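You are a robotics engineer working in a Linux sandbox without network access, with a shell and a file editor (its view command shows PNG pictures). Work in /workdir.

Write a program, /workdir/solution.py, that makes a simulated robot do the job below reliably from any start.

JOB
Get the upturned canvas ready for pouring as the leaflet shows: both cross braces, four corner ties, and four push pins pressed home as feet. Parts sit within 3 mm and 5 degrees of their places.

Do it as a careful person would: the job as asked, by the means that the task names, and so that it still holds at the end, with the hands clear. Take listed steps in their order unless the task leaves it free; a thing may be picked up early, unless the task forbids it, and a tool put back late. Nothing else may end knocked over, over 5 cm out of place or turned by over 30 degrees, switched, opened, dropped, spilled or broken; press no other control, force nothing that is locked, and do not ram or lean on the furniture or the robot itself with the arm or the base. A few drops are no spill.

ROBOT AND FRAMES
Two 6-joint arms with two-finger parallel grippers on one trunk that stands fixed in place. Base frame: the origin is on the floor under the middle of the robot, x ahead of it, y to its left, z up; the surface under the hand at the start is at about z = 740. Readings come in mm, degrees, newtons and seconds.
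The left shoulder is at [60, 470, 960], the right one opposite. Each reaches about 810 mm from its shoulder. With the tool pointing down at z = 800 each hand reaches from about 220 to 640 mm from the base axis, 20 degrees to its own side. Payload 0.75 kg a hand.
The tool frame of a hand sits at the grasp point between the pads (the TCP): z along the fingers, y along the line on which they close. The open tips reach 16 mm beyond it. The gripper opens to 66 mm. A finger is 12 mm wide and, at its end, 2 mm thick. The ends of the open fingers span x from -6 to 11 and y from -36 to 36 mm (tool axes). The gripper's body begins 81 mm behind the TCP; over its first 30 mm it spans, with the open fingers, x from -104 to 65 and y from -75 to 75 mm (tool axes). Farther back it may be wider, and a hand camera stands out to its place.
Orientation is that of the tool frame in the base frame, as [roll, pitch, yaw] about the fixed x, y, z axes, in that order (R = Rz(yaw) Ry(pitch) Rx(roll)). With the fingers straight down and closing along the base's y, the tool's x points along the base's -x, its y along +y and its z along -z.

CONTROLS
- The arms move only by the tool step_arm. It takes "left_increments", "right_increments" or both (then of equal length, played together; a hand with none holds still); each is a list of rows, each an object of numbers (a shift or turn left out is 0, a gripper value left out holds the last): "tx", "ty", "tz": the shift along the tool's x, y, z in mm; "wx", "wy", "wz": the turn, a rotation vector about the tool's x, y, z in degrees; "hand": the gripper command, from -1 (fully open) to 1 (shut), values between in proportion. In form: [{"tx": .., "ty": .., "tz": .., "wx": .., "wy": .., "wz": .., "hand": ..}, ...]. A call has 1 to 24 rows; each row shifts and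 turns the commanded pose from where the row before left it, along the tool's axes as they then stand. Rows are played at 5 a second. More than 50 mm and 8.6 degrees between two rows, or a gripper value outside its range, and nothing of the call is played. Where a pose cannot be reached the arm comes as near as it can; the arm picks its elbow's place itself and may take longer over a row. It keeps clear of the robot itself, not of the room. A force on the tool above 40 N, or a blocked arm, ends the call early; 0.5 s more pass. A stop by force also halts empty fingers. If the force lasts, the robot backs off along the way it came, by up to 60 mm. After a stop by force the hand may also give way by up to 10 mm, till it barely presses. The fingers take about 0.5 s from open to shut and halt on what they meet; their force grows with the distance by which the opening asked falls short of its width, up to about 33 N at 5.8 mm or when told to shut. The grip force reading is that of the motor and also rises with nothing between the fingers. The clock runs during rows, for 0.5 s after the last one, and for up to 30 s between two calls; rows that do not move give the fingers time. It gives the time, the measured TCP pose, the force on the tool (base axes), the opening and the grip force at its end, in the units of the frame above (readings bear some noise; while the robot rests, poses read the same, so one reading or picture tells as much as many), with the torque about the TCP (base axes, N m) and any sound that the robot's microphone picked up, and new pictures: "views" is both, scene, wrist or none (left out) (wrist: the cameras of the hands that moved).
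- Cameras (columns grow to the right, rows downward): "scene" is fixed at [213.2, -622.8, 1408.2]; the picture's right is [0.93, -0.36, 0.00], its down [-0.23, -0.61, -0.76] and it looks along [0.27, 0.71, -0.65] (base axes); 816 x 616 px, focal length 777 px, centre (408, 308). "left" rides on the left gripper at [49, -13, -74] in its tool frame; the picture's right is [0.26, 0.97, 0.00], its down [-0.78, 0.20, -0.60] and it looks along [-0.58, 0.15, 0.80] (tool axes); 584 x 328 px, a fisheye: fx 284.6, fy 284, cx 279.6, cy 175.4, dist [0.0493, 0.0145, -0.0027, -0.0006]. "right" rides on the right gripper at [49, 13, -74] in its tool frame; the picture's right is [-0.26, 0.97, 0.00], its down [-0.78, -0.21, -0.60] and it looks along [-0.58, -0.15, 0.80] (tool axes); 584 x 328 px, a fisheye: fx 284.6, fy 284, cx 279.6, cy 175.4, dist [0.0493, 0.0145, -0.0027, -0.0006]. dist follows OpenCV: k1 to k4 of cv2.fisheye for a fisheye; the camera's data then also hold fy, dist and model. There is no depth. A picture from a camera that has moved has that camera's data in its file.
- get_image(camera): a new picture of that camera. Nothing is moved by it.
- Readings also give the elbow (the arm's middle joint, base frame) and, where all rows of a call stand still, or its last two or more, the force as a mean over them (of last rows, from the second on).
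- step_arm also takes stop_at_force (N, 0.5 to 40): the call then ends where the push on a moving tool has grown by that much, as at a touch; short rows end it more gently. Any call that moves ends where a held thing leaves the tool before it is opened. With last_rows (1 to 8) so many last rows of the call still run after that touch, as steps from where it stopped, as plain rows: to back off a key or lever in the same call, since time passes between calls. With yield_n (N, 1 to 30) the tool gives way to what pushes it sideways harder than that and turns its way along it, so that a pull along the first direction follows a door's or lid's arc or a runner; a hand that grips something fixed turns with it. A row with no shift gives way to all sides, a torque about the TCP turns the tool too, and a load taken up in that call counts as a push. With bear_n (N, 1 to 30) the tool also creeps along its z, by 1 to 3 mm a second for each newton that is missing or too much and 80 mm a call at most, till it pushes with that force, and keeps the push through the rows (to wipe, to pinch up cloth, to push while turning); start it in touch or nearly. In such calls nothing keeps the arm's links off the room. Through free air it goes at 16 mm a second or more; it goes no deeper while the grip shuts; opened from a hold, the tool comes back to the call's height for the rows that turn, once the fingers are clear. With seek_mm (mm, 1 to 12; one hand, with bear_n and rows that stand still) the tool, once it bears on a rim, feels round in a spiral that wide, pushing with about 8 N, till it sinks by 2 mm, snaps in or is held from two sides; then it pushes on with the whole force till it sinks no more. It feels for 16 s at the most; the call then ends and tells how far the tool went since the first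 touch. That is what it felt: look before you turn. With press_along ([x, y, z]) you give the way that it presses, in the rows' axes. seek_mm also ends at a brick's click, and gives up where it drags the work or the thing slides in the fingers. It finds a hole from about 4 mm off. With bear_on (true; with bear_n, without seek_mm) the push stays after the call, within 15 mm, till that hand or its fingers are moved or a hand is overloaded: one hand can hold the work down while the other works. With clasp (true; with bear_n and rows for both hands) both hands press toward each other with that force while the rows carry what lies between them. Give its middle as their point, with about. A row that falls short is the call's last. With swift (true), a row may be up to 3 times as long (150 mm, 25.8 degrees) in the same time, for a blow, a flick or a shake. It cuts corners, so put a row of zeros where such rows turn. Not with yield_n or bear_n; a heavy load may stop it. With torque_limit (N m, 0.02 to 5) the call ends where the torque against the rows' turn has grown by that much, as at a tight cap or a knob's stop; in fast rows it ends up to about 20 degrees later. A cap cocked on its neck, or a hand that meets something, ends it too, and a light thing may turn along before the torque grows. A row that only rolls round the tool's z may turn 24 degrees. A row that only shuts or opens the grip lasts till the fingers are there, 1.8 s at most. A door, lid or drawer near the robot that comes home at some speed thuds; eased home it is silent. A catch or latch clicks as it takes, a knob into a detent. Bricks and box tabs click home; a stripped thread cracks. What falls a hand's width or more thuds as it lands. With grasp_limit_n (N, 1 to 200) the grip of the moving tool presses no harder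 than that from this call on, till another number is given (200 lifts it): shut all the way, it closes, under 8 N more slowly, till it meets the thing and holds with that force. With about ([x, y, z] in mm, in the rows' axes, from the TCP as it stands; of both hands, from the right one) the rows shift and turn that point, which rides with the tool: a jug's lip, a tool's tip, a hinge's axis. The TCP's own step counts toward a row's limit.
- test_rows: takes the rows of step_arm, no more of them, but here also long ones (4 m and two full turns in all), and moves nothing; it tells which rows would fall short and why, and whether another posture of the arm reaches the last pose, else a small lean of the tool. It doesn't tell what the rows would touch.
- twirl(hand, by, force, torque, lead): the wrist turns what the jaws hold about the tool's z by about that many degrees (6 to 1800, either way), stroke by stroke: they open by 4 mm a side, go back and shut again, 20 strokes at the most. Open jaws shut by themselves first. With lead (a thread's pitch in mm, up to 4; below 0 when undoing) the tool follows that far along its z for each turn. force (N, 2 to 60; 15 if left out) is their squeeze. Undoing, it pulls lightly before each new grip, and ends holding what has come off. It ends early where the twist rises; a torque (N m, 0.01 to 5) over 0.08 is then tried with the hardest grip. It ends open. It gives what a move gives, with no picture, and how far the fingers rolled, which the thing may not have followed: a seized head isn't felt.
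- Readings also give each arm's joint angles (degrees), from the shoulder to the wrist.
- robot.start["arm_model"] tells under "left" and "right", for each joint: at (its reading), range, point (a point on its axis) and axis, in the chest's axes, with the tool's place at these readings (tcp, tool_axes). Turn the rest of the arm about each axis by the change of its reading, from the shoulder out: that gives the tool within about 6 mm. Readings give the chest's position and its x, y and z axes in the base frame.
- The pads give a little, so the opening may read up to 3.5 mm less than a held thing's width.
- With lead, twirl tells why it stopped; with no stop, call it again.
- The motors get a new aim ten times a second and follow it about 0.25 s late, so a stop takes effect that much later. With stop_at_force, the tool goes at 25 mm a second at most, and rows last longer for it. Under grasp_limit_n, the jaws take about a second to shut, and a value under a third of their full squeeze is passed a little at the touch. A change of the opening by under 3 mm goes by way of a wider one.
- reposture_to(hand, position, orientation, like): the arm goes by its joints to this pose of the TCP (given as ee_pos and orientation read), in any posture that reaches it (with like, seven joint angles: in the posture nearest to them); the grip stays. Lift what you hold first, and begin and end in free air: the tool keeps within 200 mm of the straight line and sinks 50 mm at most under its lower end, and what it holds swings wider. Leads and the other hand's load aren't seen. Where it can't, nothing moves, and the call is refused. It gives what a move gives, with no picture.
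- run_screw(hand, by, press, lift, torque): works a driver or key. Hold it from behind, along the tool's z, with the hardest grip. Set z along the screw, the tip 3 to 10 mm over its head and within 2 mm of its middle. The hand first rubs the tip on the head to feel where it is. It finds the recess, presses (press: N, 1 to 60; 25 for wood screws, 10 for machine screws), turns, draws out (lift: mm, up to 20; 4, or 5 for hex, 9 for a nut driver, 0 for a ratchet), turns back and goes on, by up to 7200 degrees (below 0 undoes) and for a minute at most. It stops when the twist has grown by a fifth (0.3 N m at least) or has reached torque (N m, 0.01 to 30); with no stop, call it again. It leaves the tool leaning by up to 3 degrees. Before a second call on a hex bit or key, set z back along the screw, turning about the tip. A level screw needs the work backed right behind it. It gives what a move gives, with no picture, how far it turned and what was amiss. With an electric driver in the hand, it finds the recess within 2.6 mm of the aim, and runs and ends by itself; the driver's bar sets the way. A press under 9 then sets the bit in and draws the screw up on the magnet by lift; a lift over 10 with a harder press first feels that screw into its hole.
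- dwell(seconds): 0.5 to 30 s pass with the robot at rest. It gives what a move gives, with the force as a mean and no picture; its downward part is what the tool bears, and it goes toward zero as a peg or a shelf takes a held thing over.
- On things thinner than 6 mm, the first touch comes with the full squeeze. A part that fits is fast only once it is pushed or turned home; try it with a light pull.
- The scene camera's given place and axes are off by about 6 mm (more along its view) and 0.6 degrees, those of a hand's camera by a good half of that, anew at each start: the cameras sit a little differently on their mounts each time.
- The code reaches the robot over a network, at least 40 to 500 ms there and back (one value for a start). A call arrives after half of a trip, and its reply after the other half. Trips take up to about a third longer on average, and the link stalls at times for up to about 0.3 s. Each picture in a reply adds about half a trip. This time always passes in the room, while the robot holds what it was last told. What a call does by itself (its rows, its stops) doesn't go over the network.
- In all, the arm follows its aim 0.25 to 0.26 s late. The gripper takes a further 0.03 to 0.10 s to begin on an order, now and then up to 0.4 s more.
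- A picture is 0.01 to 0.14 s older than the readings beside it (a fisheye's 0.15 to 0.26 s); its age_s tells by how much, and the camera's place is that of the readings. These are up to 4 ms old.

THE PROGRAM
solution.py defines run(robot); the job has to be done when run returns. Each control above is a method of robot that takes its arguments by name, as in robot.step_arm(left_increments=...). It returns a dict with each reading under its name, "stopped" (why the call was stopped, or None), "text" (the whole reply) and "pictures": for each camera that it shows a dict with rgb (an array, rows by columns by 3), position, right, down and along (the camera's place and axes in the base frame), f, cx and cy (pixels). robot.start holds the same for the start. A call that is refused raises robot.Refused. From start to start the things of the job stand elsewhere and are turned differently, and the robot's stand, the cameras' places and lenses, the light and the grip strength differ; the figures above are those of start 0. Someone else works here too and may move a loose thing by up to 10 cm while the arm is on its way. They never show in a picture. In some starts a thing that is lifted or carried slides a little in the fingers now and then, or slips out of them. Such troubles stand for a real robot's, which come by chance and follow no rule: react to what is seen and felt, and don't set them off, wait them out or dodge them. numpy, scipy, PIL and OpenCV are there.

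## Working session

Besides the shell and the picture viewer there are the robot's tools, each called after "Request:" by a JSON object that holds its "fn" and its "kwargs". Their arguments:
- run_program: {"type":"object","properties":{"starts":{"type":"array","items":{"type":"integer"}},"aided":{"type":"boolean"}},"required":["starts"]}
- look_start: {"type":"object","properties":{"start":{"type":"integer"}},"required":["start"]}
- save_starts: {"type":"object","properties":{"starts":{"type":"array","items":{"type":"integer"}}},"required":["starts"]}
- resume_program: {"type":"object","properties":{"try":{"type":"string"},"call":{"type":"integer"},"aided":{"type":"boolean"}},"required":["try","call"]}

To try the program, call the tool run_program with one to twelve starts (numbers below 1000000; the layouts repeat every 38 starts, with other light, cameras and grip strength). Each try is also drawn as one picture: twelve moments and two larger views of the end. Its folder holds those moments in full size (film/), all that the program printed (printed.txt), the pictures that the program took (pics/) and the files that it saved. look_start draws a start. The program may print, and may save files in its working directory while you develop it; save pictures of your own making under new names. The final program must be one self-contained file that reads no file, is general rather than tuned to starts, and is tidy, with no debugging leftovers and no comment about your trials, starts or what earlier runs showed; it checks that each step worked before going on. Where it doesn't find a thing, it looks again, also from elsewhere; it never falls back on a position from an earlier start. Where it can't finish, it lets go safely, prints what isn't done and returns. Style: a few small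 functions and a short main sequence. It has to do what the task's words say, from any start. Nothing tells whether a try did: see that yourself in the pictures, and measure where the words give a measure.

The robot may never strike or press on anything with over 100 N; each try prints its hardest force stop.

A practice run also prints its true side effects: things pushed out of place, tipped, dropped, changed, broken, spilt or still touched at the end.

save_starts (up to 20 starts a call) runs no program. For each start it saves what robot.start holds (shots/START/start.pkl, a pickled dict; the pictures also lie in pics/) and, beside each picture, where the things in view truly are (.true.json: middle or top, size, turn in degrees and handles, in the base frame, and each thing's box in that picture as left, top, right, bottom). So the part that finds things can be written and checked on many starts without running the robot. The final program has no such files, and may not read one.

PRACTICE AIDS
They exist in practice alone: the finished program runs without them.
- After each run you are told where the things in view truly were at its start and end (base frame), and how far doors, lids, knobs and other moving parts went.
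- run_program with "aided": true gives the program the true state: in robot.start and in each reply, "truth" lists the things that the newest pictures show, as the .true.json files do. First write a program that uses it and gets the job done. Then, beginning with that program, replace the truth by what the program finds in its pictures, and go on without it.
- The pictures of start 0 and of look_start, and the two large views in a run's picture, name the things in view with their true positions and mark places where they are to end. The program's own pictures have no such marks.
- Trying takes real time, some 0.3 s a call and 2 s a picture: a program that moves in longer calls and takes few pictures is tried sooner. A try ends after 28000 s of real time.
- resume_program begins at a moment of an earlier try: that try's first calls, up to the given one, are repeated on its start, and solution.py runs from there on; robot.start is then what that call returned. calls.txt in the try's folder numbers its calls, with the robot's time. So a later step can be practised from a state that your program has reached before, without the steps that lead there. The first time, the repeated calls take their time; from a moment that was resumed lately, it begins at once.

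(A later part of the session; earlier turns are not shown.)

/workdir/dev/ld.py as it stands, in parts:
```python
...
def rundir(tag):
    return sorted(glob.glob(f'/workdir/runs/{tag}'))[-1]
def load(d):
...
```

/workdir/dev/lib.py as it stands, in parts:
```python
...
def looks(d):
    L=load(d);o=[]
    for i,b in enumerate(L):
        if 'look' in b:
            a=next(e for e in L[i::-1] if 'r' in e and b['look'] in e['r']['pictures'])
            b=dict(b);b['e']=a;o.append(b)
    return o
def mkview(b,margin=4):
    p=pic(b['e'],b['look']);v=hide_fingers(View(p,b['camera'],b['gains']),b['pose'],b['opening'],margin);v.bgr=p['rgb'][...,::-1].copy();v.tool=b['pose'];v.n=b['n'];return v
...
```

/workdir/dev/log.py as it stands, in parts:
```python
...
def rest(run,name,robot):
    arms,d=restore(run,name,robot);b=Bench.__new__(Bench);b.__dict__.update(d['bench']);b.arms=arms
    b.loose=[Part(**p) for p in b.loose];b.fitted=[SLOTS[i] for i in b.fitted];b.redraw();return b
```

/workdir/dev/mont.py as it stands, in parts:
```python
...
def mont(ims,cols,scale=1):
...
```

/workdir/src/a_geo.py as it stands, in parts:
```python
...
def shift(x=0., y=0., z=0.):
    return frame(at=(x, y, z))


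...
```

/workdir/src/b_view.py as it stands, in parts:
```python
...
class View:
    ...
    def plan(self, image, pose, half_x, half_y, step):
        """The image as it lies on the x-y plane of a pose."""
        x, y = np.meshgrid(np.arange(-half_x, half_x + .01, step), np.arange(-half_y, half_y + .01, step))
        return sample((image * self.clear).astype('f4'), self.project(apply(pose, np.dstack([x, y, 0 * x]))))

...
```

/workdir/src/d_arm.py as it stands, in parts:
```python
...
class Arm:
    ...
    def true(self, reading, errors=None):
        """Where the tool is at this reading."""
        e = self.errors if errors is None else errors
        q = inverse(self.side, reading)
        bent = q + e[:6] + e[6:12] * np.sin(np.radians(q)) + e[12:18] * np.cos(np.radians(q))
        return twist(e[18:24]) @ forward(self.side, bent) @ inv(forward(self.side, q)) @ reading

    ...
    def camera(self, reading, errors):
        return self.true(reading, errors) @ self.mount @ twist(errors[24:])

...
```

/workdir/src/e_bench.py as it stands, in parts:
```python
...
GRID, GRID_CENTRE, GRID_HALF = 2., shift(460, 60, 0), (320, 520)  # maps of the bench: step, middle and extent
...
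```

```bash
cd /workdir && cat src/c_parts.py src/d_arm.py
```

```text
# ---------------------------------------------------------------- braces and ties

BAR_WIDTH, TIE_HOLE = 20., (HOLE - PEG) / np.sqrt(2)
HALF_SIZE = {'lower brace': (89.5, 10, 5), 'upper brace': (89.5, 10, 5), 'tie': (48.8, 10, 4.5), 'pin': (9, 9, 15)}


def bar_outline(kind):
    """The rim of a bar's top face, and the marks on that face."""
    x, y, z = HALF_SIZE[kind]
    r = 9 if kind == 'tie' else .5
    gap = NOTCH_HALF + 1 if kind == 'lower brace' else 0
    rim = line_edges((x, r - y, z), (x, y - r, z), (1, 0, 0), LESS_RED, 1)
    for s in (-1, 1):
        rim += line_edges((gap, s * y, z), (x - r, s * y, z), (0, s, 0), LESS_RED, 2)
        if kind == 'tie':
            rim += arc_edges((x - r, s * (y - r), z), r, s * np.arange(7, 90, 12), LESS_RED)
    marks = {'tie': arc_edges((TIE_HOLE, 0, z), 3.2, range(0, 360, 15), np.negative(LESS_RED)),
             'lower brace': line_edges((NOTCH_HALF, -8, z), (NOTCH_HALF, 8, z), (1, 0, 0), ANY, 2), 'upper brace': rim[:1]}
    return turned_edges(rim, (0, 180)), turned_edges(marks[kind], (0, 180))


OUTLINES = {kind: bar_outline(kind) for kind in ('lower brace', 'upper brace', 'tie')}


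def fit_bar(view, kind, guess, spread, reaches=(12, 8, 5, 3, 2, 2)):
    rim, marks = OUTLINES[kind]
    foot = rim * [1, 1, -1, 1, 1, 1, 1, 1, 1, 0, 0, 0]

    def edges_at(view, pose):
        toward = unit(apply(inv(pose), view.camera[:3, 3]) - rim[:, :3])
        return np.vstack([rim, marks, foot[(toward * rim[:, 6:9]).sum(1) > .3][::2]])

    return fit_edges(view, edges_at, guess, spread, reaches)


# ---------------------------------------------------------------- push pins
# A pin's frame lies in the middle of its red body, with z from the needle to the head.

PIN_PROFILE = np.array([[-14.5, 8.75], [-12, 8.75], [-7.5, 6], [7.4, 6], [10.7, 8.25], [13.3, 8.25], [14.5, 7.7]])  # z, radius
NEEDLE_TIP = np.array([0, 0, -23.5])


def pin_distances(profile):
    """Signed distance from a pin's body by z and radius, in steps of 0.1 mm."""
    z, r = np.mgrid[-60:60:.1, 0:60:.1]
    inside = (r < np.interp(z, *profile.T, left=0, right=0)).astype('u1')
    outer, inner = (cv2.distanceTransform(m, cv2.DIST_L2, cv2.DIST_MASK_PRECISE) for m in (1 - inside, inside))
    return (outer - inner) / 10


PIN_DISTANCES = pin_distances(PIN_PROFILE)


def ray_gaps(pose, origins, rays):
    """By how much each ray misses a pin; below zero it goes through."""
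    o, d = apply(inv(pose), origins), rays @ pose[:3, :3]
    o = (o - d * (o * d).sum(1)[:, None]).astype('f4')
    t = np.linspace(-17, 17, 60, dtype='f4')
    z = o[:, 2:] + t * d[:, 2:].astype('f4')
    r = np.sqrt(np.maximum((o * o).sum(1)[:, None] + t * t - z * z, 0))
    return cv2.remap(PIN_DISTANCES, r * 10, z * 10 + 600, cv2.INTER_LINEAR, borderMode=cv2.BORDER_REPLICATE).min(1)


def red_mask(view):
    return cv2.morphologyEx((view.red - 1.2 * abs(view.yellow) > .16).astype('u1'), cv2.MORPH_OPEN, disc(1))


def red_outline(view):
    """Pixels, finely placed, on the outline of everything as red as a pin."""
    mask = red_mask(view)
    outlines, _ = cv2.findContours(mask, cv2.RETR_EXTERNAL, cv2.CHAIN_APPROX_NONE)
    uv = np.vstack([c[:, 0] for c in outlines] + [[[-9, -9]]])
    soft = cv2.GaussianBlur(mask.astype('f4'), (0, 0), 1.5)
    outward = -unit(sample(np.dstack(np.gradient(soft)[::-1]), uv))
    steps = np.arange(-2.5, 3.6, .25)
    track = uv[:, None] + outward[:, None] * steps[:, None]
    redness = sample(view.colour, track) @ [0, 1, -1]
    drop = np.maximum(redness[:, :-4] - redness[:, 4:], 1e-3) ** 3
    uv = uv + outward * (drop @ steps[2:-2] / drop.sum(1))[:, None]
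    return uv[sample(view.clear, track).min(1) > .99]


def outline_rays(views, centre, radius):
    """Origins and directions of rays that graze something red near a point."""
    origins, rays = [], []
    for view in views:
        d = view.rays(red_outline(view))
        d = d[norm(np.cross(centre - view.camera[:3, 3], d)) < radius]
        rays.append(d[::1 + len(d) // 250])
        origins.append(np.tile(view.camera[:3, 3], (len(rays[-1]), 1)))
    return np.vstack(origins), np.vstack(rays)


def fit_pin(grazing, guess, spread, widths=(5, 5, 4, 3, 2, 1.5, 1, .7, .5, .5)):
    """The pin pose near a guess that the rays graze."""
    pose, prior = guess, np.diag(1 / np.square(spread))
    steps = np.array([.2, .2, .2, 1, 1, 1])
    information = np.zeros((6, 6))
    if not len(grazing[0]):
        return Fit(guess, information, 0, 0)
    for width in widths:
        gaps = ray_gaps(pose, *grazing)
        slopes = np.array([ray_gaps(pose @ twist(d), *grazing) - gaps for d in np.diag(steps)[:5]] + [0 * gaps])
        slopes /= steps[:, None]
        weighted = slopes / (width + gaps ** 2 / width) ** 2
        information = weighted @ slopes.T
        pose = pose @ twist(-np.linalg.solve(information + prior, weighted @ gaps + prior @ untwist(inv(guess) @ pose)))
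    closeness = 1 / (1 + (ray_gaps(pose, *grazing) / .4) ** 2)
    return Fit(pose, information, closeness.sum(), closeness.mean())


def pin_pose(centre, azimuth, tilt):
    return frame(rot('z', azimuth) @ rot('y', tilt), centre)


def needle_sign(view, pose):
    """How much a thin ridge stands out where the needle would be."""
    across = unit(np.cross(pose[:3, 2], pose[:3, 3] - view.camera[:3, 3]))
    axis = apply(pose, np.outer(np.arange(-21, -16, .5), UP))
    uv = view.project(axis[:, None] + np.arange(-4, 4.1, .25)[:, None] * across)
    usable = ((sample(view.clear, uv) > .99) & (sample(view.red, uv) < .12)).all(1)
    if usable.sum() < 3:
        return 0
    strip = np.log(sample(view.light, uv))[usable]
    left, middle, right = strip[:, :-14], strip[:, 7:-7], strip[:, 14:]
    ridge = middle - np.clip(middle, np.minimum(left, right), np.maximum(left, right))
    return np.median(abs(ridge), 0).max()


# ---------------------------------------------------------------- one arm

# Expected size of an arm's errors: joint offsets, their sine and cosine parts, pose of its base, pose of its camera.
ERROR_SPREAD = np.array([1.2, 1.5, 1.5, 4, 4, 4] + [.4] * 12 + [15] * 3 + [.4] * 3 + [3] * 3 + [.35] * 3)
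DEAD_BAND = np.array([.35, .8, .35, .15, .12, .4])  # how far a joint's command leads it before it moves
STIFFNESS = np.array([1.7, 3.7, 8, 1.2, 1.8, .15])  # N m per degree
WIDE = 66.


class Trouble(Exception):
    """A step did not go as planned."""


class Arm:
    def __init__(self, robot, name):
        self.robot, self.name, self.side = robot, name, SIDES[name]
        self.errors = np.zeros(len(ERROR_SPREAD))
        self.gains, self.grip, self.parked = None, -1., False
        self.read(robot.start)
        self.aim = self.q
        self.mount = inv(self.reading) @ camera_pose(robot.start['pictures'][name])

    def read(self, reply):
        axes = Rotation.from_euler('xyz', reply[self.name + '_orientation'], degrees=True).as_matrix()
        self.reading = frame(axes, reply[self.name + '_ee_pos'])
        self.q = inverse(self.side, self.reading)
        self.opening, self.force = reply[self.name + '_width'], np.array(reply[self.name + '_contact_force'])

    def true(self, reading, errors=None):
        """Where the tool is at this reading."""
        e = self.errors if errors is None else errors
        q = inverse(self.side, reading)
        bent = q + e[:6] + e[6:12] * np.sin(np.radians(q)) + e[12:18] * np.cos(np.radians(q))
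        return twist(e[18:24]) @ forward(self.side, bent) @ inv(forward(self.side, q)) @ reading

    def joints(self, pose):
        """The joint readings at which the tool is truly at this pose."""
        e = self.errors
        q = bent = inverse(self.side, inv(twist(e[18:24])) @ pose)
        for _ in range(3):
            q = bent - e[:6] - e[6:12] * np.sin(np.radians(q)) - e[12:18] * np.cos(np.radians(q))
        return np.r_[q[:5], (q[5] + 180) % 360 - 180]

    def camera(self, reading, errors):
        return self.true(reading, errors) @ self.mount @ twist(errors[24:])

    @property
    def pose(self):
        return self.true(self.reading)

    def rows(self, waypoints, step, rest):
        poses, q = [forward(self.side, self.aim)], self.aim
        for goal in waypoints:
            for n in itertools.count(1):
                leg = [forward(self.side, at) for at in np.linspace(q, goal, n + 1)]
                moves = np.array([untwist(inv(a) @ b) for a, b in zip(leg, leg[1:])])
                if norm(moves[:, :3]).max() <= step and norm(moves[:, 3:]).max() <= 8:
                    break
            poses, q = poses + leg[1:], goal
        poses += poses[-1:] * rest
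        return [dict(zip(('tx', 'ty', 'tz', 'wx', 'wy', 'wz'), untwist(inv(a) @ b).round(4).tolist()), hand=self.grip)
                for a, b in zip(poses, poses[1:])]

    def play(self, waypoints, step=25, rest=0, touching=False, **options):
        """Aim the joints through these angles, in rows of at most step mm."""
        rows = self.rows(waypoints, step, rest)
        for first in range(0, len(rows), 24):
            reply = self.robot.step_arm(**{self.name + '_increments': rows[first:first + 24]}, **options)
            self.read(reply)
            if reply['stopped']:
                self.aim = self.q
                raise Trouble(reply['stopped'])
        self.aim = waypoints[-1] if len(waypoints) else self.aim
        if not touching:
            self.aim = self.q + np.clip(self.aim - self.q, -DEAD_BAND, DEAD_BAND)
        note(h=self.name, aim=self.aim, q=self.q, pose=self.pose, force=self.force)  # DBG

    def follow(self, waypoints, step=25, **options):
        """Go through these joint angles, with every joint's aim leading by its dead band."""
        moves = np.diff([self.q, *waypoints], axis=0)
        leads = .85 * DEAD_BAND * np.tanh(6 * moves / (norm(moves)[:, None] + 1))
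        ahead = [q - .8 * move + lead if k == 0 else q + lead
                 for q, move, lead in zip(waypoints, moves, leads) if norm(move) > .05 for k in (0, 1)]
        self.play(ahead, step, **options)

    def move(self, pose, step=15, **options):
        self.follow([self.joints(pose)], step, **options)

    def jacobian(self, point):
        """How a point of the tool moves per degree of each joint."""
        moved = np.array([apply(self.true(forward(self.side, self.q + d)), point) for d in np.eye(7, 6) * .01])
        return (moved[:6] - moved[6]).T / .01

    def bearing(self, pose, point, force):
        """The aim at which a point of the tool, in this pose, bears down with a force."""
        return self.joints(pose) - np.degrees(self.jacobian(point)[2]) / 1000 * force / STIFFNESS

    def settle(self, goal, point=(PAD_X, 0, TIP_Z), level=.5, height=1., turn=1., yaw=None, tries=20):
        """Bring a point of the tool to within level and height (mm) and turn (degrees) of a pose."""
        stuck = np.zeros(6)
        for k in range(tries):
            miss = apply(goal, point) - apply(self.pose, point)
            twisted = untwist(goal @ inv(self.pose))[3:]
            note(settle=k, miss=np.r_[miss, twisted], q=self.q, lead=self.aim - self.q, level=level)  # DBG
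            leaning, turned = norm(twisted[:2]) > turn, abs(twisted[2]) > (yaw or turn)
            if norm(miss[:2]) < level and abs(miss[2]) < height and not leaning and not turned:
                return True
            need, slopes = self.joints(goal) - self.q, self.jacobian(point)
            if not leaning and norm(miss) < 4:
                need[3:] = 0, 0, twisted[2] / self.pose[2, 2] * turned
            if abs(miss[2]) < height / 2:
                need[:3] = np.insert(np.linalg.solve(slopes[:2, [0, 2]], (miss - slopes[:, 3:] @ need[3:])[:2]), 1, 0)
            else:
                need[:3] = np.linalg.solve(slopes[:, :3], miss - slopes[:, 3:] @ need[3:])
            active = abs(need) > np.r_[.4 * level / norm(slopes.T[:3]), .15, .15, .05]
            way, before = np.sign(need) * active, self.q
            free_play = np.maximum(.75 * DEAD_BAND - way * (self.aim - self.q), 0)
            relax = .3 * (self.q - self.aim) * ~active
            self.play([self.aim + way * (free_play + .75 * abs(need) + .04 * stuck) + relax], step=4, touching=k > 0)
            stuck = np.minimum(stuck + 1, 3) * active * (way * (self.q - before) < .25 * abs(need))
        return False

    def fingers(self, opening, **options):
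        self.grip = float(np.clip(1 - 2 * opening / WIDE, -1, 1))
        self.play([], rest=3, **options)

    def snap(self):
        reply = self.robot.get_image(camera=self.name)
        if self.gains is None:
            self.gains = white_balance(reply['pictures'][self.name]['rgb'])
        return reply['pictures'][self.name]

    def look(self, margin=4):
        view = View(self.snap(), self.camera(self.reading, self.errors), self.gains)
        note(look=self.name, pose=self.pose, camera=view.camera, gains=self.gains, opening=self.opening, reading=self.reading)  # DBG
        return hide_fingers(view, self.pose, self.opening, margin)


def hide_fingers(view, tool, opening, margin):
    fingers = apply(tool, finger_corners(opening))
    return view.without([f[i:i + 2].reshape(-1, 3) for f in fingers for i in range(len(FINGER) - 1)], margin)
```

```bash
cd /workdir && cat src/e_bench.py src/f_cal.py dev/log.py dev/e11.py dev/lib.py dev/sh.py
```

```text
# ---------------------------------------------------------------- what stands where, and moving clear of it

GRID, GRID_CENTRE, GRID_HALF = 2., shift(460, 60, 0), (320, 520)  # maps of the bench: step, middle and extent
BOARD_HALF, HOLDER, HOLDER_HALF = (135, 265, 3), shift(0, 244, 8.5), (104, 15, 5.5)
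LEAFLET_HALF, LEAFLET_SLOPE = (150, 210, 1), 62.


def box_corners(pose, half):
    return apply(pose, np.array(list(itertools.product((-1, 1), repeat=3))) * half)


def box_skin(pose, half, step):
    """Points all over the faces of a box."""
    spans = [np.linspace(-h, h, 2 + int(2 * h / step)) for h in half]
    faces = [np.meshgrid(*[span[[0, -1]] if i == k else span for i, span in enumerate(spans)]) for k in range(3)]
    return apply(pose, np.vstack([np.reshape(face, (3, -1)).T for face in faces]))


@functools.lru_cache
def hand_points(opening):
    """Points on the fingers, the two camera housings, the body and the wrist, in the tool frame."""
    points = []
    for finger in finger_corners(opening):
        for low, high, n in zip(finger, finger[1:], (16, 2, 2, 3)):
            sections = np.linspace(low, high, n)
            points.append(np.linspace(sections[:, [0, 1, 0, 2]], sections[:, [2, 3, 1, 3]], 5).reshape(-1, 3))
    blocks = [((54, 0, -86), (11, 26, 11)), ((-79, 0, -119), (27, 24, 21)), ((0, 0, -91), (33, 75, 13)),
              ((0, 0, -170), (35, 35, 65))]
    return np.vstack(points + [box_skin(shift(*middle), half, 15) for middle, half in blocks])


def cells(points):
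    """Rows and columns of points in the maps."""
    at = np.clip(points[..., :2] - GRID_CENTRE[:2, 3] + GRID_HALF, 0, np.multiply(2, GRID_HALF)) / GRID + .5
    return at[..., 1].astype(int), at[..., 0].astype(int)


def cell_place(col, row):
    return np.array([col, row]) * GRID - GRID_HALF + GRID_CENTRE[:2, 3]


@dataclass(eq=False)
class Part:
    kind: str
    pose: np.ndarray

    def box(self, grow=0):
        return self.pose, np.add(HALF_SIZE[self.kind], grow)


class Bench:
    """The arms, and all that is known of the things on the table."""

    def __init__(self, robot):
        self.arms = [Arm(robot, name) for name in SIDES]
        self.canvas = self.board = self.leaflet = None
        self.cloth = np.full(np.add(cells(np.full(2, 1e4)), 1), TABLE, 'f4')
        self.loose, self.fitted = [], []
        self.redraw()

    def fitted_parts(self):
        return [Part(slot.kind, self.canvas @ slot.pose) for slot in self.fitted]

    def boxes(self, but):
        boxes = [part.box() for part in self.loose + self.fitted_parts() if part is not but]
        if self.canvas is not None:
            for side in (self.canvas @ frame(rot('z', turn)) for turn in range(0, 360, 90)):
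                boxes.append((side @ shift(HOLE, 0, -1), (CANVAS_HALF - HOLE, CANVAS_HALF, 1)))
                boxes += [(side @ shift(HOLE, y, 4), (3, 3, 4)) for y in (-PEG, PEG)]
        if self.board is not None:
            boxes += [(self.board, BOARD_HALF), (self.board @ HOLDER, HOLDER_HALF)]
        return boxes + ([] if self.leaflet is None else [(self.leaflet, LEAFLET_HALF)])

    def redraw(self, but=None):
        """Map the heights of everything but one part, as they are and widened by several margins."""
        heights = self.cloth.copy()
        for box in self.boxes(but):
            points = box_skin(*box, 1.4)
            np.maximum.at(heights, cells(points), points[:, 2].astype('f4'))
        self.heights = {margin: cv2.dilate(heights, disc(margin / GRID)) for margin in (0, 2, 6, 14)}

    def headroom(self, points, margin):
        return (points[:, 2] - self.heights[margin][cells(points)]).min()


def strain(arm, pose):
    """How awkward a pose is for an arm: 0 is easy, infinite is out of reach."""
    q = arm.joints(pose)
    spare = np.array([q[2] - 38, q[4] - 16, 120 - q[4], 2 * (68 - q[1]), 135 - abs(q[3]), 3 * (170 - abs(q[5]))])
    return np.inf if spare.min() < 0 else (np.maximum(1 - spare / 22, 0) ** 2).sum() * 6


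def travel(bench, arm, goal, load=np.zeros((0, 3)), **options):
    """Go up, across and down to a pose, as low as is clear. The other arm first gets out of the way."""
    for other in bench.arms:
        if other is not arm:
            park(bench, other)
    arm.parked = False
    cross(bench, arm, goal, load, **options)


def cross(bench, arm, goal, load=np.zeros((0, 3)), **options):
    body = np.vstack([hand_points(round(arm.opening)), hand_points(round(WIDE * (1 - arm.grip) / 2)), load])
    for level in np.arange(TABLE + 20, TABLE + 200, 8):
        ends = [arm.joints(shift(z=max(0, level - apply(pose, body)[:, 2].min())) @ pose) for pose in (arm.pose, goal)]
        way = np.linspace(*ends, 2 + int(np.abs((ends[1] - ends[0]) * [1, 1, 1, .4, .4, .2]).max()))
        if all(bench.headroom(apply(arm.true(forward(arm.side, q)), body), 14) > 10 for q in way):
            break
    dbg('cross', arm.name, level, ends[1])
    arm.follow([*ends, arm.joints(goal)], 30 if len(load) else 42, **options)


def park(bench, arm):
    if not arm.parked:
        cross(bench, arm, frame(rot('z', -25 * arm.side) @ DOWN, (270, 390 * arm.side, 960)))
        arm.parked = True


def aimed(bench, arm, target, lean, sideways, roll, distance, floor=0.):
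    """A pose that shows a target in the clear part of the picture, drawn back as far as reach and room ask."""
    out = target - shoulder(arm.side)
    axes = rot('z', np.degrees(np.arctan2(out[1], out[0]))) @ rot('y', -lean) @ rot('x', sideways) @ DOWN @ rot('z', roll)
    pose = frame(axes, target - axes @ apply(arm.mount, distance * unit(np.array([0, -.3, 1]))))
    pose[2, 3] = max(pose[2, 3], floor)
    for _ in range(80):
        if bench.headroom(apply(pose, hand_points(WIDE)), 14) < 12:
            pose[2, 3] += 4
        elif arm.joints(pose)[2] < 45:
            pose[:2, 3] -= 5 * unit(out[:2])
    return pose


# ---------------------------------------------------------------- calibrating the arms on the canvas

# Tool attitudes for calibration: lean away from the shoulder, lean sideways, roll, camera's distance.
CALIBRATION_VIEWS = [(0, 0, 0, 270), (20, 20, -50, 200), (25, 0, -110, 240), (40, -10, -155, 190), (15, -25, -40, 180),
                     (10, 25, 30, 190), (25, -15, 80, 170), (40, 10, 150, 210), (15, 0, 0, 150)]


def solve_errors(arms, shots, canvas):
    """Fit the arms' errors and the canvas's place to the shots. Gives that place and the worst misfit."""
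    def unpack(x):
        return flat(x[0], x[1], FRAME_TOP, x[2]), dict(zip(arms, x[3:].reshape(len(arms), -1) * ERROR_SPREAD))

    def misfits(x):
        place, errors = unpack(x)
        return np.concatenate([weight @ untwist(inv(seen) @ inv(arm.camera(reading, errors[arm])) @ place)
                               for arm, reading, seen, weight, _ in shots] + [x[3:]])

    first = np.concatenate([canvas[:2, 3], [yaw_of(canvas)]] + [arm.errors / ERROR_SPREAD for arm in arms])
    result = least_squares(misfits, first, max_nfev=4, x_scale=100.)
    canvas, errors = unpack(result.x)
    for arm in arms:
        arm.errors = errors[arm]
    return canvas, np.abs(result.fun).max()


def search_canvas(view, near):
    """The canvas in a picture, close to a pose or else anywhere round it; None if it isn't there."""
    for span, yaws in ((48, (-5, 0, 5)), (160, range(-42, 43, 6))):
        fits = [fit_canvas(view, spot_canvas(view, near @ shift(z=dz), span, yaws), [20] * 3 + [6] * 3,
                           (20, 12, 12, 8, 6, 4, 3, 2, 2)) for dz in (0, -15, 15)]
        fit = max(fits, key=lambda f: f.matched)
        dbg('calshot', fit.matched, fit.share, untwist(fit.pose))
        if fit.matched > 180 and fit.share > .55:
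            return fit
    return None


def calibrate(bench):
    """Look at the canvas from many sides. Gives the views if they agree with one another, else None."""
    canvas, shots, worst = shift(z=FRAME_TOP) @ GRID_CENTRE @ shift(-25, -60), [], np.inf
    for arm in bench.arms:
        arm.errors = 0 * arm.errors
    for arm, attitude in itertools.product(bench.arms, CALIBRATION_VIEWS):
        pose = aimed(bench, arm, canvas[:3, 3], *attitude, floor=FRAME_TOP + 90)
        if strain(arm, pose) == np.inf:
            dbg('skip', attitude, arm.joints(pose))
            continue
        travel(bench, arm, pose, rest=1)
        view = arm.look(margin=12)
        fit = search_canvas(view, canvas)
        if fit:
            noise = np.linalg.inv(fit.information) * 4 + np.diag(np.square([.4] * 3 + [.12] * 3))
            shots.append((arm, arm.reading, inv(view.camera) @ fit.pose, np.linalg.cholesky(np.linalg.inv(noise)).T, view))
            canvas, worst = solve_errors(bench.arms, shots, canvas)
    dbg('cal', untwist(canvas), worst, len(shots))
    if worst > 6 or min(sum(shot[0] is arm for shot in shots) for arm in bench.arms) < 5:
        return None
    for arm, reading, _, _, view in shots:
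        view.camera = arm.camera(reading, arm.errors)
    bench.canvas = canvas
    return [shot[-1] for shot in shots]




import pickle, builtins
np.set_printoptions(precision=2,suppress=True,linewidth=200)
class Log:
    def __init__(s,robot):
        global LOG
        LOG=s;s.txt=open('dbg.txt','w')
        s.r=robot;s.start=robot.start;s.Refused=robot.Refused;s.f=open('log.pkl','wb');s.n=0;s.t=0;s.truth=[];s.put('start',{},robot.start)
    def put(s,name,kw,r):
        if r.get('truth'):s.truth=r['truth']
        s.t=r.get('time_s',s.t);r=dict(r);r['pictures']={c:{k:v for k,v in p.items() if k!='rgb'} for c,p in (r.get('pictures') or {}).items()}
        pickle.dump(dict(n=s.n,name=name,kw=kw,r=r),s.f);s.f.flush()
        x=[l for l in r['text'].split('\n') if l and not l.startswith(('left','right','chest','time','taken','stops so'))]
        if x:dbg('!!',x)
    def note(s,**kw):
        pickle.dump(dict(n=s.n,name='note',**kw),s.f);s.f.flush()
    def __getattr__(s,name):
        def f(**kw):
            r=getattr(s.r,name)(**kw);s.n+=1;s.put(name,kw,r);return r
        return f
LOG=None
def dbg(*a):
    if LOG: builtins.print(f'{LOG.n} {LOG.t:.0f}s',*[round(float(x),2) if isinstance(x,(float,np.floating)) else x for x in a],file=LOG.txt,flush=True)
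def note(**kw):
    if LOG: LOG.note(**kw)
def checkpoint(name,arms,**kw):
    pickle.dump(dict(n=LOG.n,arms=[{k:v for k,v in a.__dict__.items() if k!='robot'} for a in arms],**kw),open(f'ck_{name}.pkl','wb'));dbg('CHECKPOINT',name)
def restore(run,name,robot):
    import glob
    d=pickle.load(open(sorted(glob.glob(f'/workdir/runs/{run}*/ck_{name}.pkl'))[-1],'rb'));arms=[]
    for x in d['arms']:
        a=Arm.__new__(Arm);a.__dict__.update(x);a.robot=robot;arms.append(a)
    if LOG:LOG.n=d['n']
    return arms,d
def truth(name=''):
    return [(t['centre'],t.get('yaw'),t.get('tilt')) for t in LOG.truth if name in t['name']]
def ckpt(name,bench,**kw):
    d=dict(bench.__dict__);d.pop('arms');d.pop('heights')
    d['loose']=[dict(p.__dict__) for p in bench.loose];d['fitted']=[SLOTS.index(s) for s in bench.fitted]
    checkpoint(name,bench.arms,bench=d,**kw)
def rest(run,name,robot):
    arms,d=restore(run,name,robot);b=Bench.__new__(Bench);b.__dict__.update(d['bench']);b.arms=arms
    b.loose=[Part(**p) for p in b.loose];b.fitted=[SLOTS[i] for i in b.fitted];b.redraw();return b
SURVEY=[('left',(-140,40),(0,0,60)),('left',(-110,240),(0,0,-20)),('left',(20,200),(10,0,-70)),('left',(170,290),(20,0,-100)),('left',(150,80),(20,0,-30)),
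        ('right',(-140,-60),(0,0,-60)),('right',(-70,-210),(0,0,30)),('right',(80,-210),(10,0,70)),('right',(150,-40),(20,0,30))]
def run(robot):
    robot=Log(robot);b=Bench(robot)
    V=calibrate(b)
    b.leaflet=frame(rot('y',-LEAFLET_SLOPE),b.canvas[:3,3]+[115,100,-24])@shift(150);b.redraw()
    ckpt('cal',b)
    for n,t,att in SURVEY:
        a=b.arms[n=='right'];g=aimed(b,a,b.canvas[:3,3]+[*t,-12],*att,230);dbg(n,t,strain(a,g))
        if strain(a,g)<np.inf:travel(b,a,g,rest=1);a.look()
    ckpt('survey',b)
import glob
exec(''.join(open(f).read() for f in sorted(glob.glob('/workdir/src/[a-z]_*.py')))+open('/workdir/dev/log.py').read())
from ld import *
from mont import mont
def looks(d):
    L=load(d);o=[]
    for i,b in enumerate(L):
        if 'look' in b:
            a=next(e for e in L[i::-1] if 'r' in e and b['look'] in e['r']['pictures'])
            b=dict(b);b['e']=a;o.append(b)
    return o
def mkview(b,margin=4):
    p=pic(b['e'],b['look']);v=hide_fingers(View(p,b['camera'],b['gains']),b['pose'],b['opening'],margin);v.bgr=p['rgb'][...,::-1].copy();v.tool=b['pose'];v.n=b['n'];return v
def crop(v,P,r,k,im=None):
    u=v.project(np.array(P,float));im=v.bgr if im is None else im
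    return cv2.resize(cv2.getRectSubPix(im,(2*r,2*r),(float(u[0]),float(u[1]))),None,fx=k,fy=k,interpolation=cv2.INTER_CUBIC)
from lib import *
import sys
# sh.py run n0 n1 [cols scale]
B=[b for b in looks(rundir(sys.argv[1]+'*')) if int(sys.argv[2])<=b['n']<=int(sys.argv[3])]
ims=[]
for b in B:
    im=cv2.imread(b['e']['r']['pictures'][b['look']]['file']);cv2.putText(im,f"{b['n']} {b['look'][0]}",(5,320),0,.6,(0,255,255),2);ims.append(im)
cv2.imwrite('/workdir/tmp/a.jpg',mont(ims,int(sys.argv[4]) if len(sys.argv)>4 else 3,float(sys.argv[5]) if len(sys.argv)>5 else .75));print(len(ims))
```

View /workdir/tmp/a.jpg

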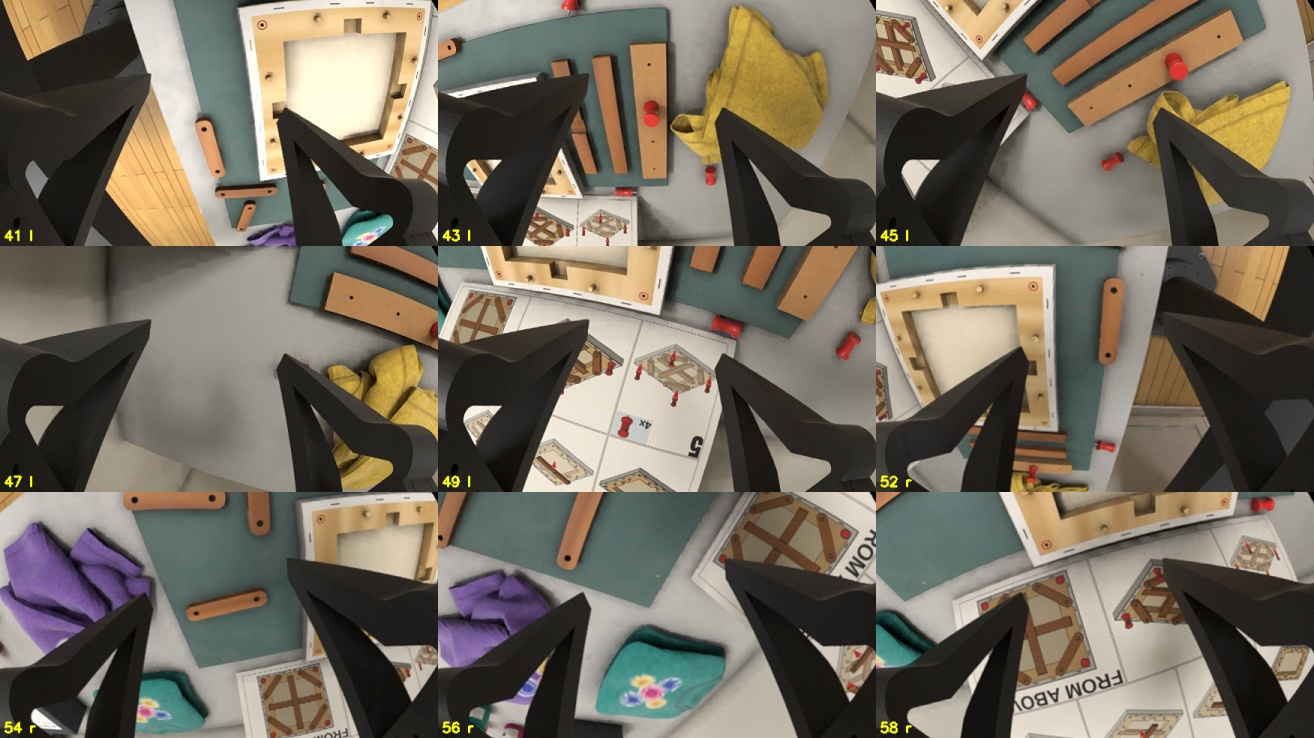

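View /workdir/start0/pics/000_scene.png

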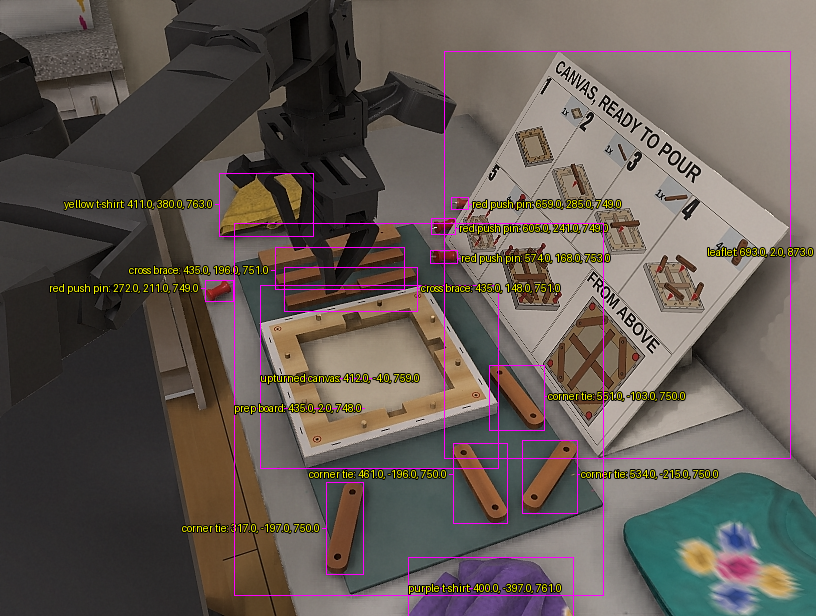

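```bash
cd /workdir && cat dev/ld.py dev/mont.py tmp/lay.py && python3 tmp/lay.py 23 1 && ls runs | tail -8 && ls runs/017_start23 && cat shots/23/pics/*scene.true.json | head -c 3000
```

```text
import pickle,cv2,glob,os
def rundir(tag):
    return sorted(glob.glob(f'/workdir/runs/{tag}'))[-1]
def load(d):
    out=[]
    with open(d+'/log.pkl','rb') as f:
        while True:
            try: out.append(pickle.load(f))
            except (EOFError,pickle.UnpicklingError): break
    for c in ['left','right','scene']:
        fs=sorted(glob.glob(f'{d}/pics/*_{c}.png'),key=lambda f:int(os.path.basename(f).split('_')[0]))
        es=[e for e in out if 'r' in e and c in e['r']['pictures']]
        if len(fs)!=len(es): print('pic mismatch',c,len(fs),len(es))
        for e,f in zip(es,fs): e['r']['pictures'][c]['file']=f
    return out
def pic(e,c):
    p=dict(e['r']['pictures'][c]);p['rgb']=cv2.imread(p['file'])[...,::-1].copy();return p
import cv2,numpy as np,sys
def mont(ims,cols,scale=1):
    ims=[cv2.resize(i,None,fx=scale,fy=scale,interpolation=cv2.INTER_AREA if scale<1 else cv2.INTER_CUBIC) if scale!=1 else i for i in ims]
    h=max(i.shape[0] for i in ims);w=max(i.shape[1] for i in ims)
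    rows=(len(ims)+cols-1)//cols
    o=np.zeros((rows*h,cols*w,3),np.uint8)
    for k,i in enumerate(ims):
        if i.ndim==2:i=cv2.cvtColor(i,cv2.COLOR_GRAY2BGR)
        o[k//cols*h:k//cols*h+i.shape[0],k%cols*w:k%cols*w+i.shape[1]]=i
    return o
if __name__=='__main__':
    cv2.imwrite(sys.argv[1],mont([cv2.imread(f) for f in sys.argv[4:]],int(sys.argv[2]),float(sys.argv[3])))
import json,pickle,sys
def things(s):
    d={}
    for c in ['scene','left','right']:
        try:
            for t in json.load(open(f'/workdir/shots/{s}/pics/000_{c}.true.json'))['things']:
                d[(t['name'],tuple(t['centre']))]=t
        except FileNotFoundError: pass
    return list(d.values())
if __name__=='__main__':
  for s in map(int,sys.argv[1:]):
    T=things(s)
    o=f'{s}:'
    for n,a in [('prep board','B'),('upturned canvas','C'),('cross brace','br'),('leaflet','L'),('corner tie','T'),('red push pin','P')]:
        o+=f' {a} '+'|'.join(f"{int(t['centre'][0])},{int(t['centre'][1])}"+(f",{int(t['centre'][2])}" if a=='P' else '')+(f" {int(t['yaw'])}" if a not in('B','L') else '')+(f" t{t['tilt']}" if t['tilt'] not in (0,91) else '') for t in T if t['name']==n)
    print(o)
23: B 485,-48 C 519,-40 1 br 485,98 -180|485,146 -180 t180 L  T 388,-188 -7|351,-94 -88|511,-246 -89|380,-267 -107 P 332,122,749 70|459,196,767 90|629,146,749 -3|598,287,749 -80
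1: B 485,-48 C 485,-48 -90 br 485,98 -180|485,146 -180 t180 L  T 407,-246 -87|450,-221 81|511,-246 -89|346,-225 -81 t18 P 347,42,752 -57 t80|323,97,749 31|374,112,755 -173|362,160,755 -176
015_start16
016_start16
017_start1
017_start10
017_start22
017_start23
017_start33
017_start34
calls.txt
ck_cal.pkl
ck_survey.pkl
dbg.txt
film
film.png
log.pkl
pics
printed.txt
solution.py
{"time_s": 0.0, "things": [{"name": "upturned canvas", "centre": [519.0, -40.0, 759.0], "size": [220.0, 220.0, 26.0], "yaw": 1.0, "tilt": 0, "foot_top_z": [746.0, 772.0], "box": [238, 242, 391, 396]}, {"name": "cross brace", "centre": [485.0, 98.0, 751.0], "size": [179.0, 20.0, 10.0], "yaw": -180.0, "tilt": 0, "foot_top_z": [746.0, 756.0], "box": [256, 364, 364, 420]}, {"name": "cross brace", "centre": [485.0, 146.0, 751.0], "size": [179.0, 20.0, 10.0], "yaw": -180.0, "tilt": 180, "foot_top_z": [746.0, 756.0], "box": [240, 388, 350, 446]}, {"name": "corner tie", "centre": [388.0, -188.0, 750.0], "size": [98.0, 20.0, 9.0], "yaw": -7.0, "tilt": 0, "foot_top_z": [746.0, 755.0], "box": [447, 274, 468, 295]}, {"name": "corner tie", "centre": [351.0, -94.0, 750.0], "size": [98.0, 20.0, 9.0], "yaw": -88.0, "tilt": 0, "foot_top_z": [746.0, 755.0], "box": [439, 322, 450, 338]}, {"name": "corner tie", "centre": [511.0, -246.0, 750.0], "size": [98.0, 20.0, 9.0], "yaw": -89.0, "tilt": 0, "foot_top_z": [746.0, 755.0], "box": [389, 209, 407, 223]}, {"name": "corner tie", "centre": [380.0, -267.0, 750.0], "size": [98.0, 20.0, 9.0], "yaw": -107.0, "tilt": 0, "foot_top_z": [746.0, 755.0], "box": [444, 228, 485, 267]}, {"name": "red push pin", "centre": [332.0, 122.0, 749.0], "size": [18.0, 18.0, 38.0], "yaw": 70.0, "tilt": 91, "foot_top_z": [736.0, 761.0], "box": [383, 435, 405, 456]}, {"name": "red push pin", "centre":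 [459.0, 196.0, 767.0], "size": [18.0, 18.0, 38.0], "yaw": 90.0, "tilt": 0, "foot_top_z": [748.0, 786.0], "box": [284, 435, 299, 455]}, {"name": "red push pin", "centre": [629.0, 146.0, 749.0], "size": [18.0, 18.0, 38.0], "yaw": -3.0, "tilt": 91, "foot_top_z": [736.0, 761.0], "box": [205, 369, 225, 391]}, {"name": "red push pin", "centre": [598.0, 287.0, 749.0], "size": [18.0, 18.0, 38.0], "yaw": -80.0, "tilt": 91, "foot_top_z": [737.0, 761.0], "box": [168, 457, 194, 474]}, {"name": "yellow t-shirt", "centre": [462.0, 330.0, 763.0], "corners": [[345.0, 287.0, 754.0], [484.0, 218.0, 763.0], [559.0, 291.0, 742.0], [458.0, 451.0, 745.0]], "top_z": 800.0, "own_corners": [[371.0, 339.0, 742.0], [420.0, 261.0, 755.0], [487.0, 229.0, 751.0], [460.0, 437.0, 741.0]], "lies_open": 0.24, "neck": [553.0, 266.0, 754.0], "box": [179, 452, 332, 612]}, {"name": "prep board", "centre": [485.0, -48.0, 748.0], "size": [530.0, 270.0, 17.0], "yaw": -90.0, "tilt": 0, "foot_top_z": [740.0, 757.0], "box": [194, 188, 490, 495]}, {"name": "purple t-shirt", "centre": [449.0, -447.0, 761.0], "corners": [[376.0, -366.0, 749.0], [346.0, -501.0, 750.0], [510.0, -535.0, 755.0], [497.0, -339.0, 755.0]], "top_z": 798.0, "own_corners": [[406.0, -455.0, 745.0], [392.0, -428.0, 742.0], [435.0, -492.0, 741.0], [392.0, -374.0, 741.0]], "lies_open": 0.27, "neck": [488.0, -458.0, 746.0], "box": [417, 120, 530, 215]}]}
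```

```bash
cd /workdir/dev && cat > sv.py <<'EOF'
from lib import *
import sys
sys.path.append('/workdir/tmp')
import importlib.util
spec=importlib.util.spec_from_file_location('tlay','/workdir/tmp/lay.py');tlay=importlib.util.module_from_spec(spec);spec.loader.exec_module(tlay)
def loadrun(tag,ck='cal'):
    b=rest(tag,ck,None);B=looks(rundir(tag));V=[]
    for e in B:
        a=b.arms[e['look']=='right'];e['camera']=a.camera(e['reading'],a.errors);e['pose']=a.true(e['reading']);V.append(mkview(e,5))
    T={}
    for e in load(rundir(tag)):
        if 'r' in e:
            for t in e['r'].get('truth') or []:T[(t['name'],tuple(np.round(np.array(t['centre'])/4)))]=t
    return b,V,list(T.values())
def rgbplan(V,z):
    P=shift(z=z)@GRID_CENTRE;S=[]
    for v in V:
        c=v.plan(np.ones_like(v.clear),P,*GRID_HALF,GRID)>.99
        im=np.dstack([v.plan(v.bgr[...,k],P,*GRID_HALF,GRID) for k in range(3)]);im[~c]=np.nan;S.append(im)
    return np.nan_to_num(np.nanmedian(S,0)).astype('u1')
if __name__=='__main__':
    ims=[]
    for s in (1,10,22,23,33,34):
        b,V,T=loadrun(f'017_start{s}');ims.append(rgbplan(V,750)[::-1]);print(s,len(V),[(t['centre'],t['size'],t['yaw'],t['foot_top_z']) for t in T if t['name']=='leaflet'],b.canvas[:3,3],[t['centre'] for t in T if 'canvas' in t['name']])
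    cv2.imwrite('/workdir/tmp/a.jpg',mont(ims,3,1.3))
EOF
time python3 sv.py 2>&1 | grep -v Warn
```

```text
  return np.nan_to_num(np.nanmedian(S,0)).astype('u1')
1 27 [([742.0, 1.0, 873.0], [420.0, 193.0, 265.0], -90.0, [740.0, 1005.0])] [431.2   4.  764. ] [[485.0, -48.0, 759.0]]
10 25 [([693.0, 2.0, 873.0], [420.0, 193.0, 265.0], -90.0, [740.0, 1005.0])] [431.2   4.  764. ] [[435.0, 2.0, 759.0]]
22 27 [([643.0, -48.0, 873.0], [420.0, 193.0, 265.0], -90.0, [740.0, 1005.0])] [385.67 -45.95 764.  ] [[385.0, -48.0, 759.0]]
23 27 [([743.0, -48.0, 873.0], [420.0, 193.0, 265.0], -90.0, [740.0, 1005.0])] [522.5 -32.6 764. ] [[519.0, -40.0, 759.0]]
33 27 [([693.0, 2.0, 873.0], [420.0, 193.0, 265.0], -90.0, [740.0, 1005.0])] [436.93   3.89 764.  ] [[435.0, 2.0, 759.0]]
34 25 [([698.0, 82.0, 873.0], [420.0, 193.0, 265.0], -91.0, [740.0, 1005.0])] [436.65  99.53 764.  ] [[435.0, 102.0, 759.0]]
real	0m19.243s
user	0m18.808s
sys	0m1.718s
```

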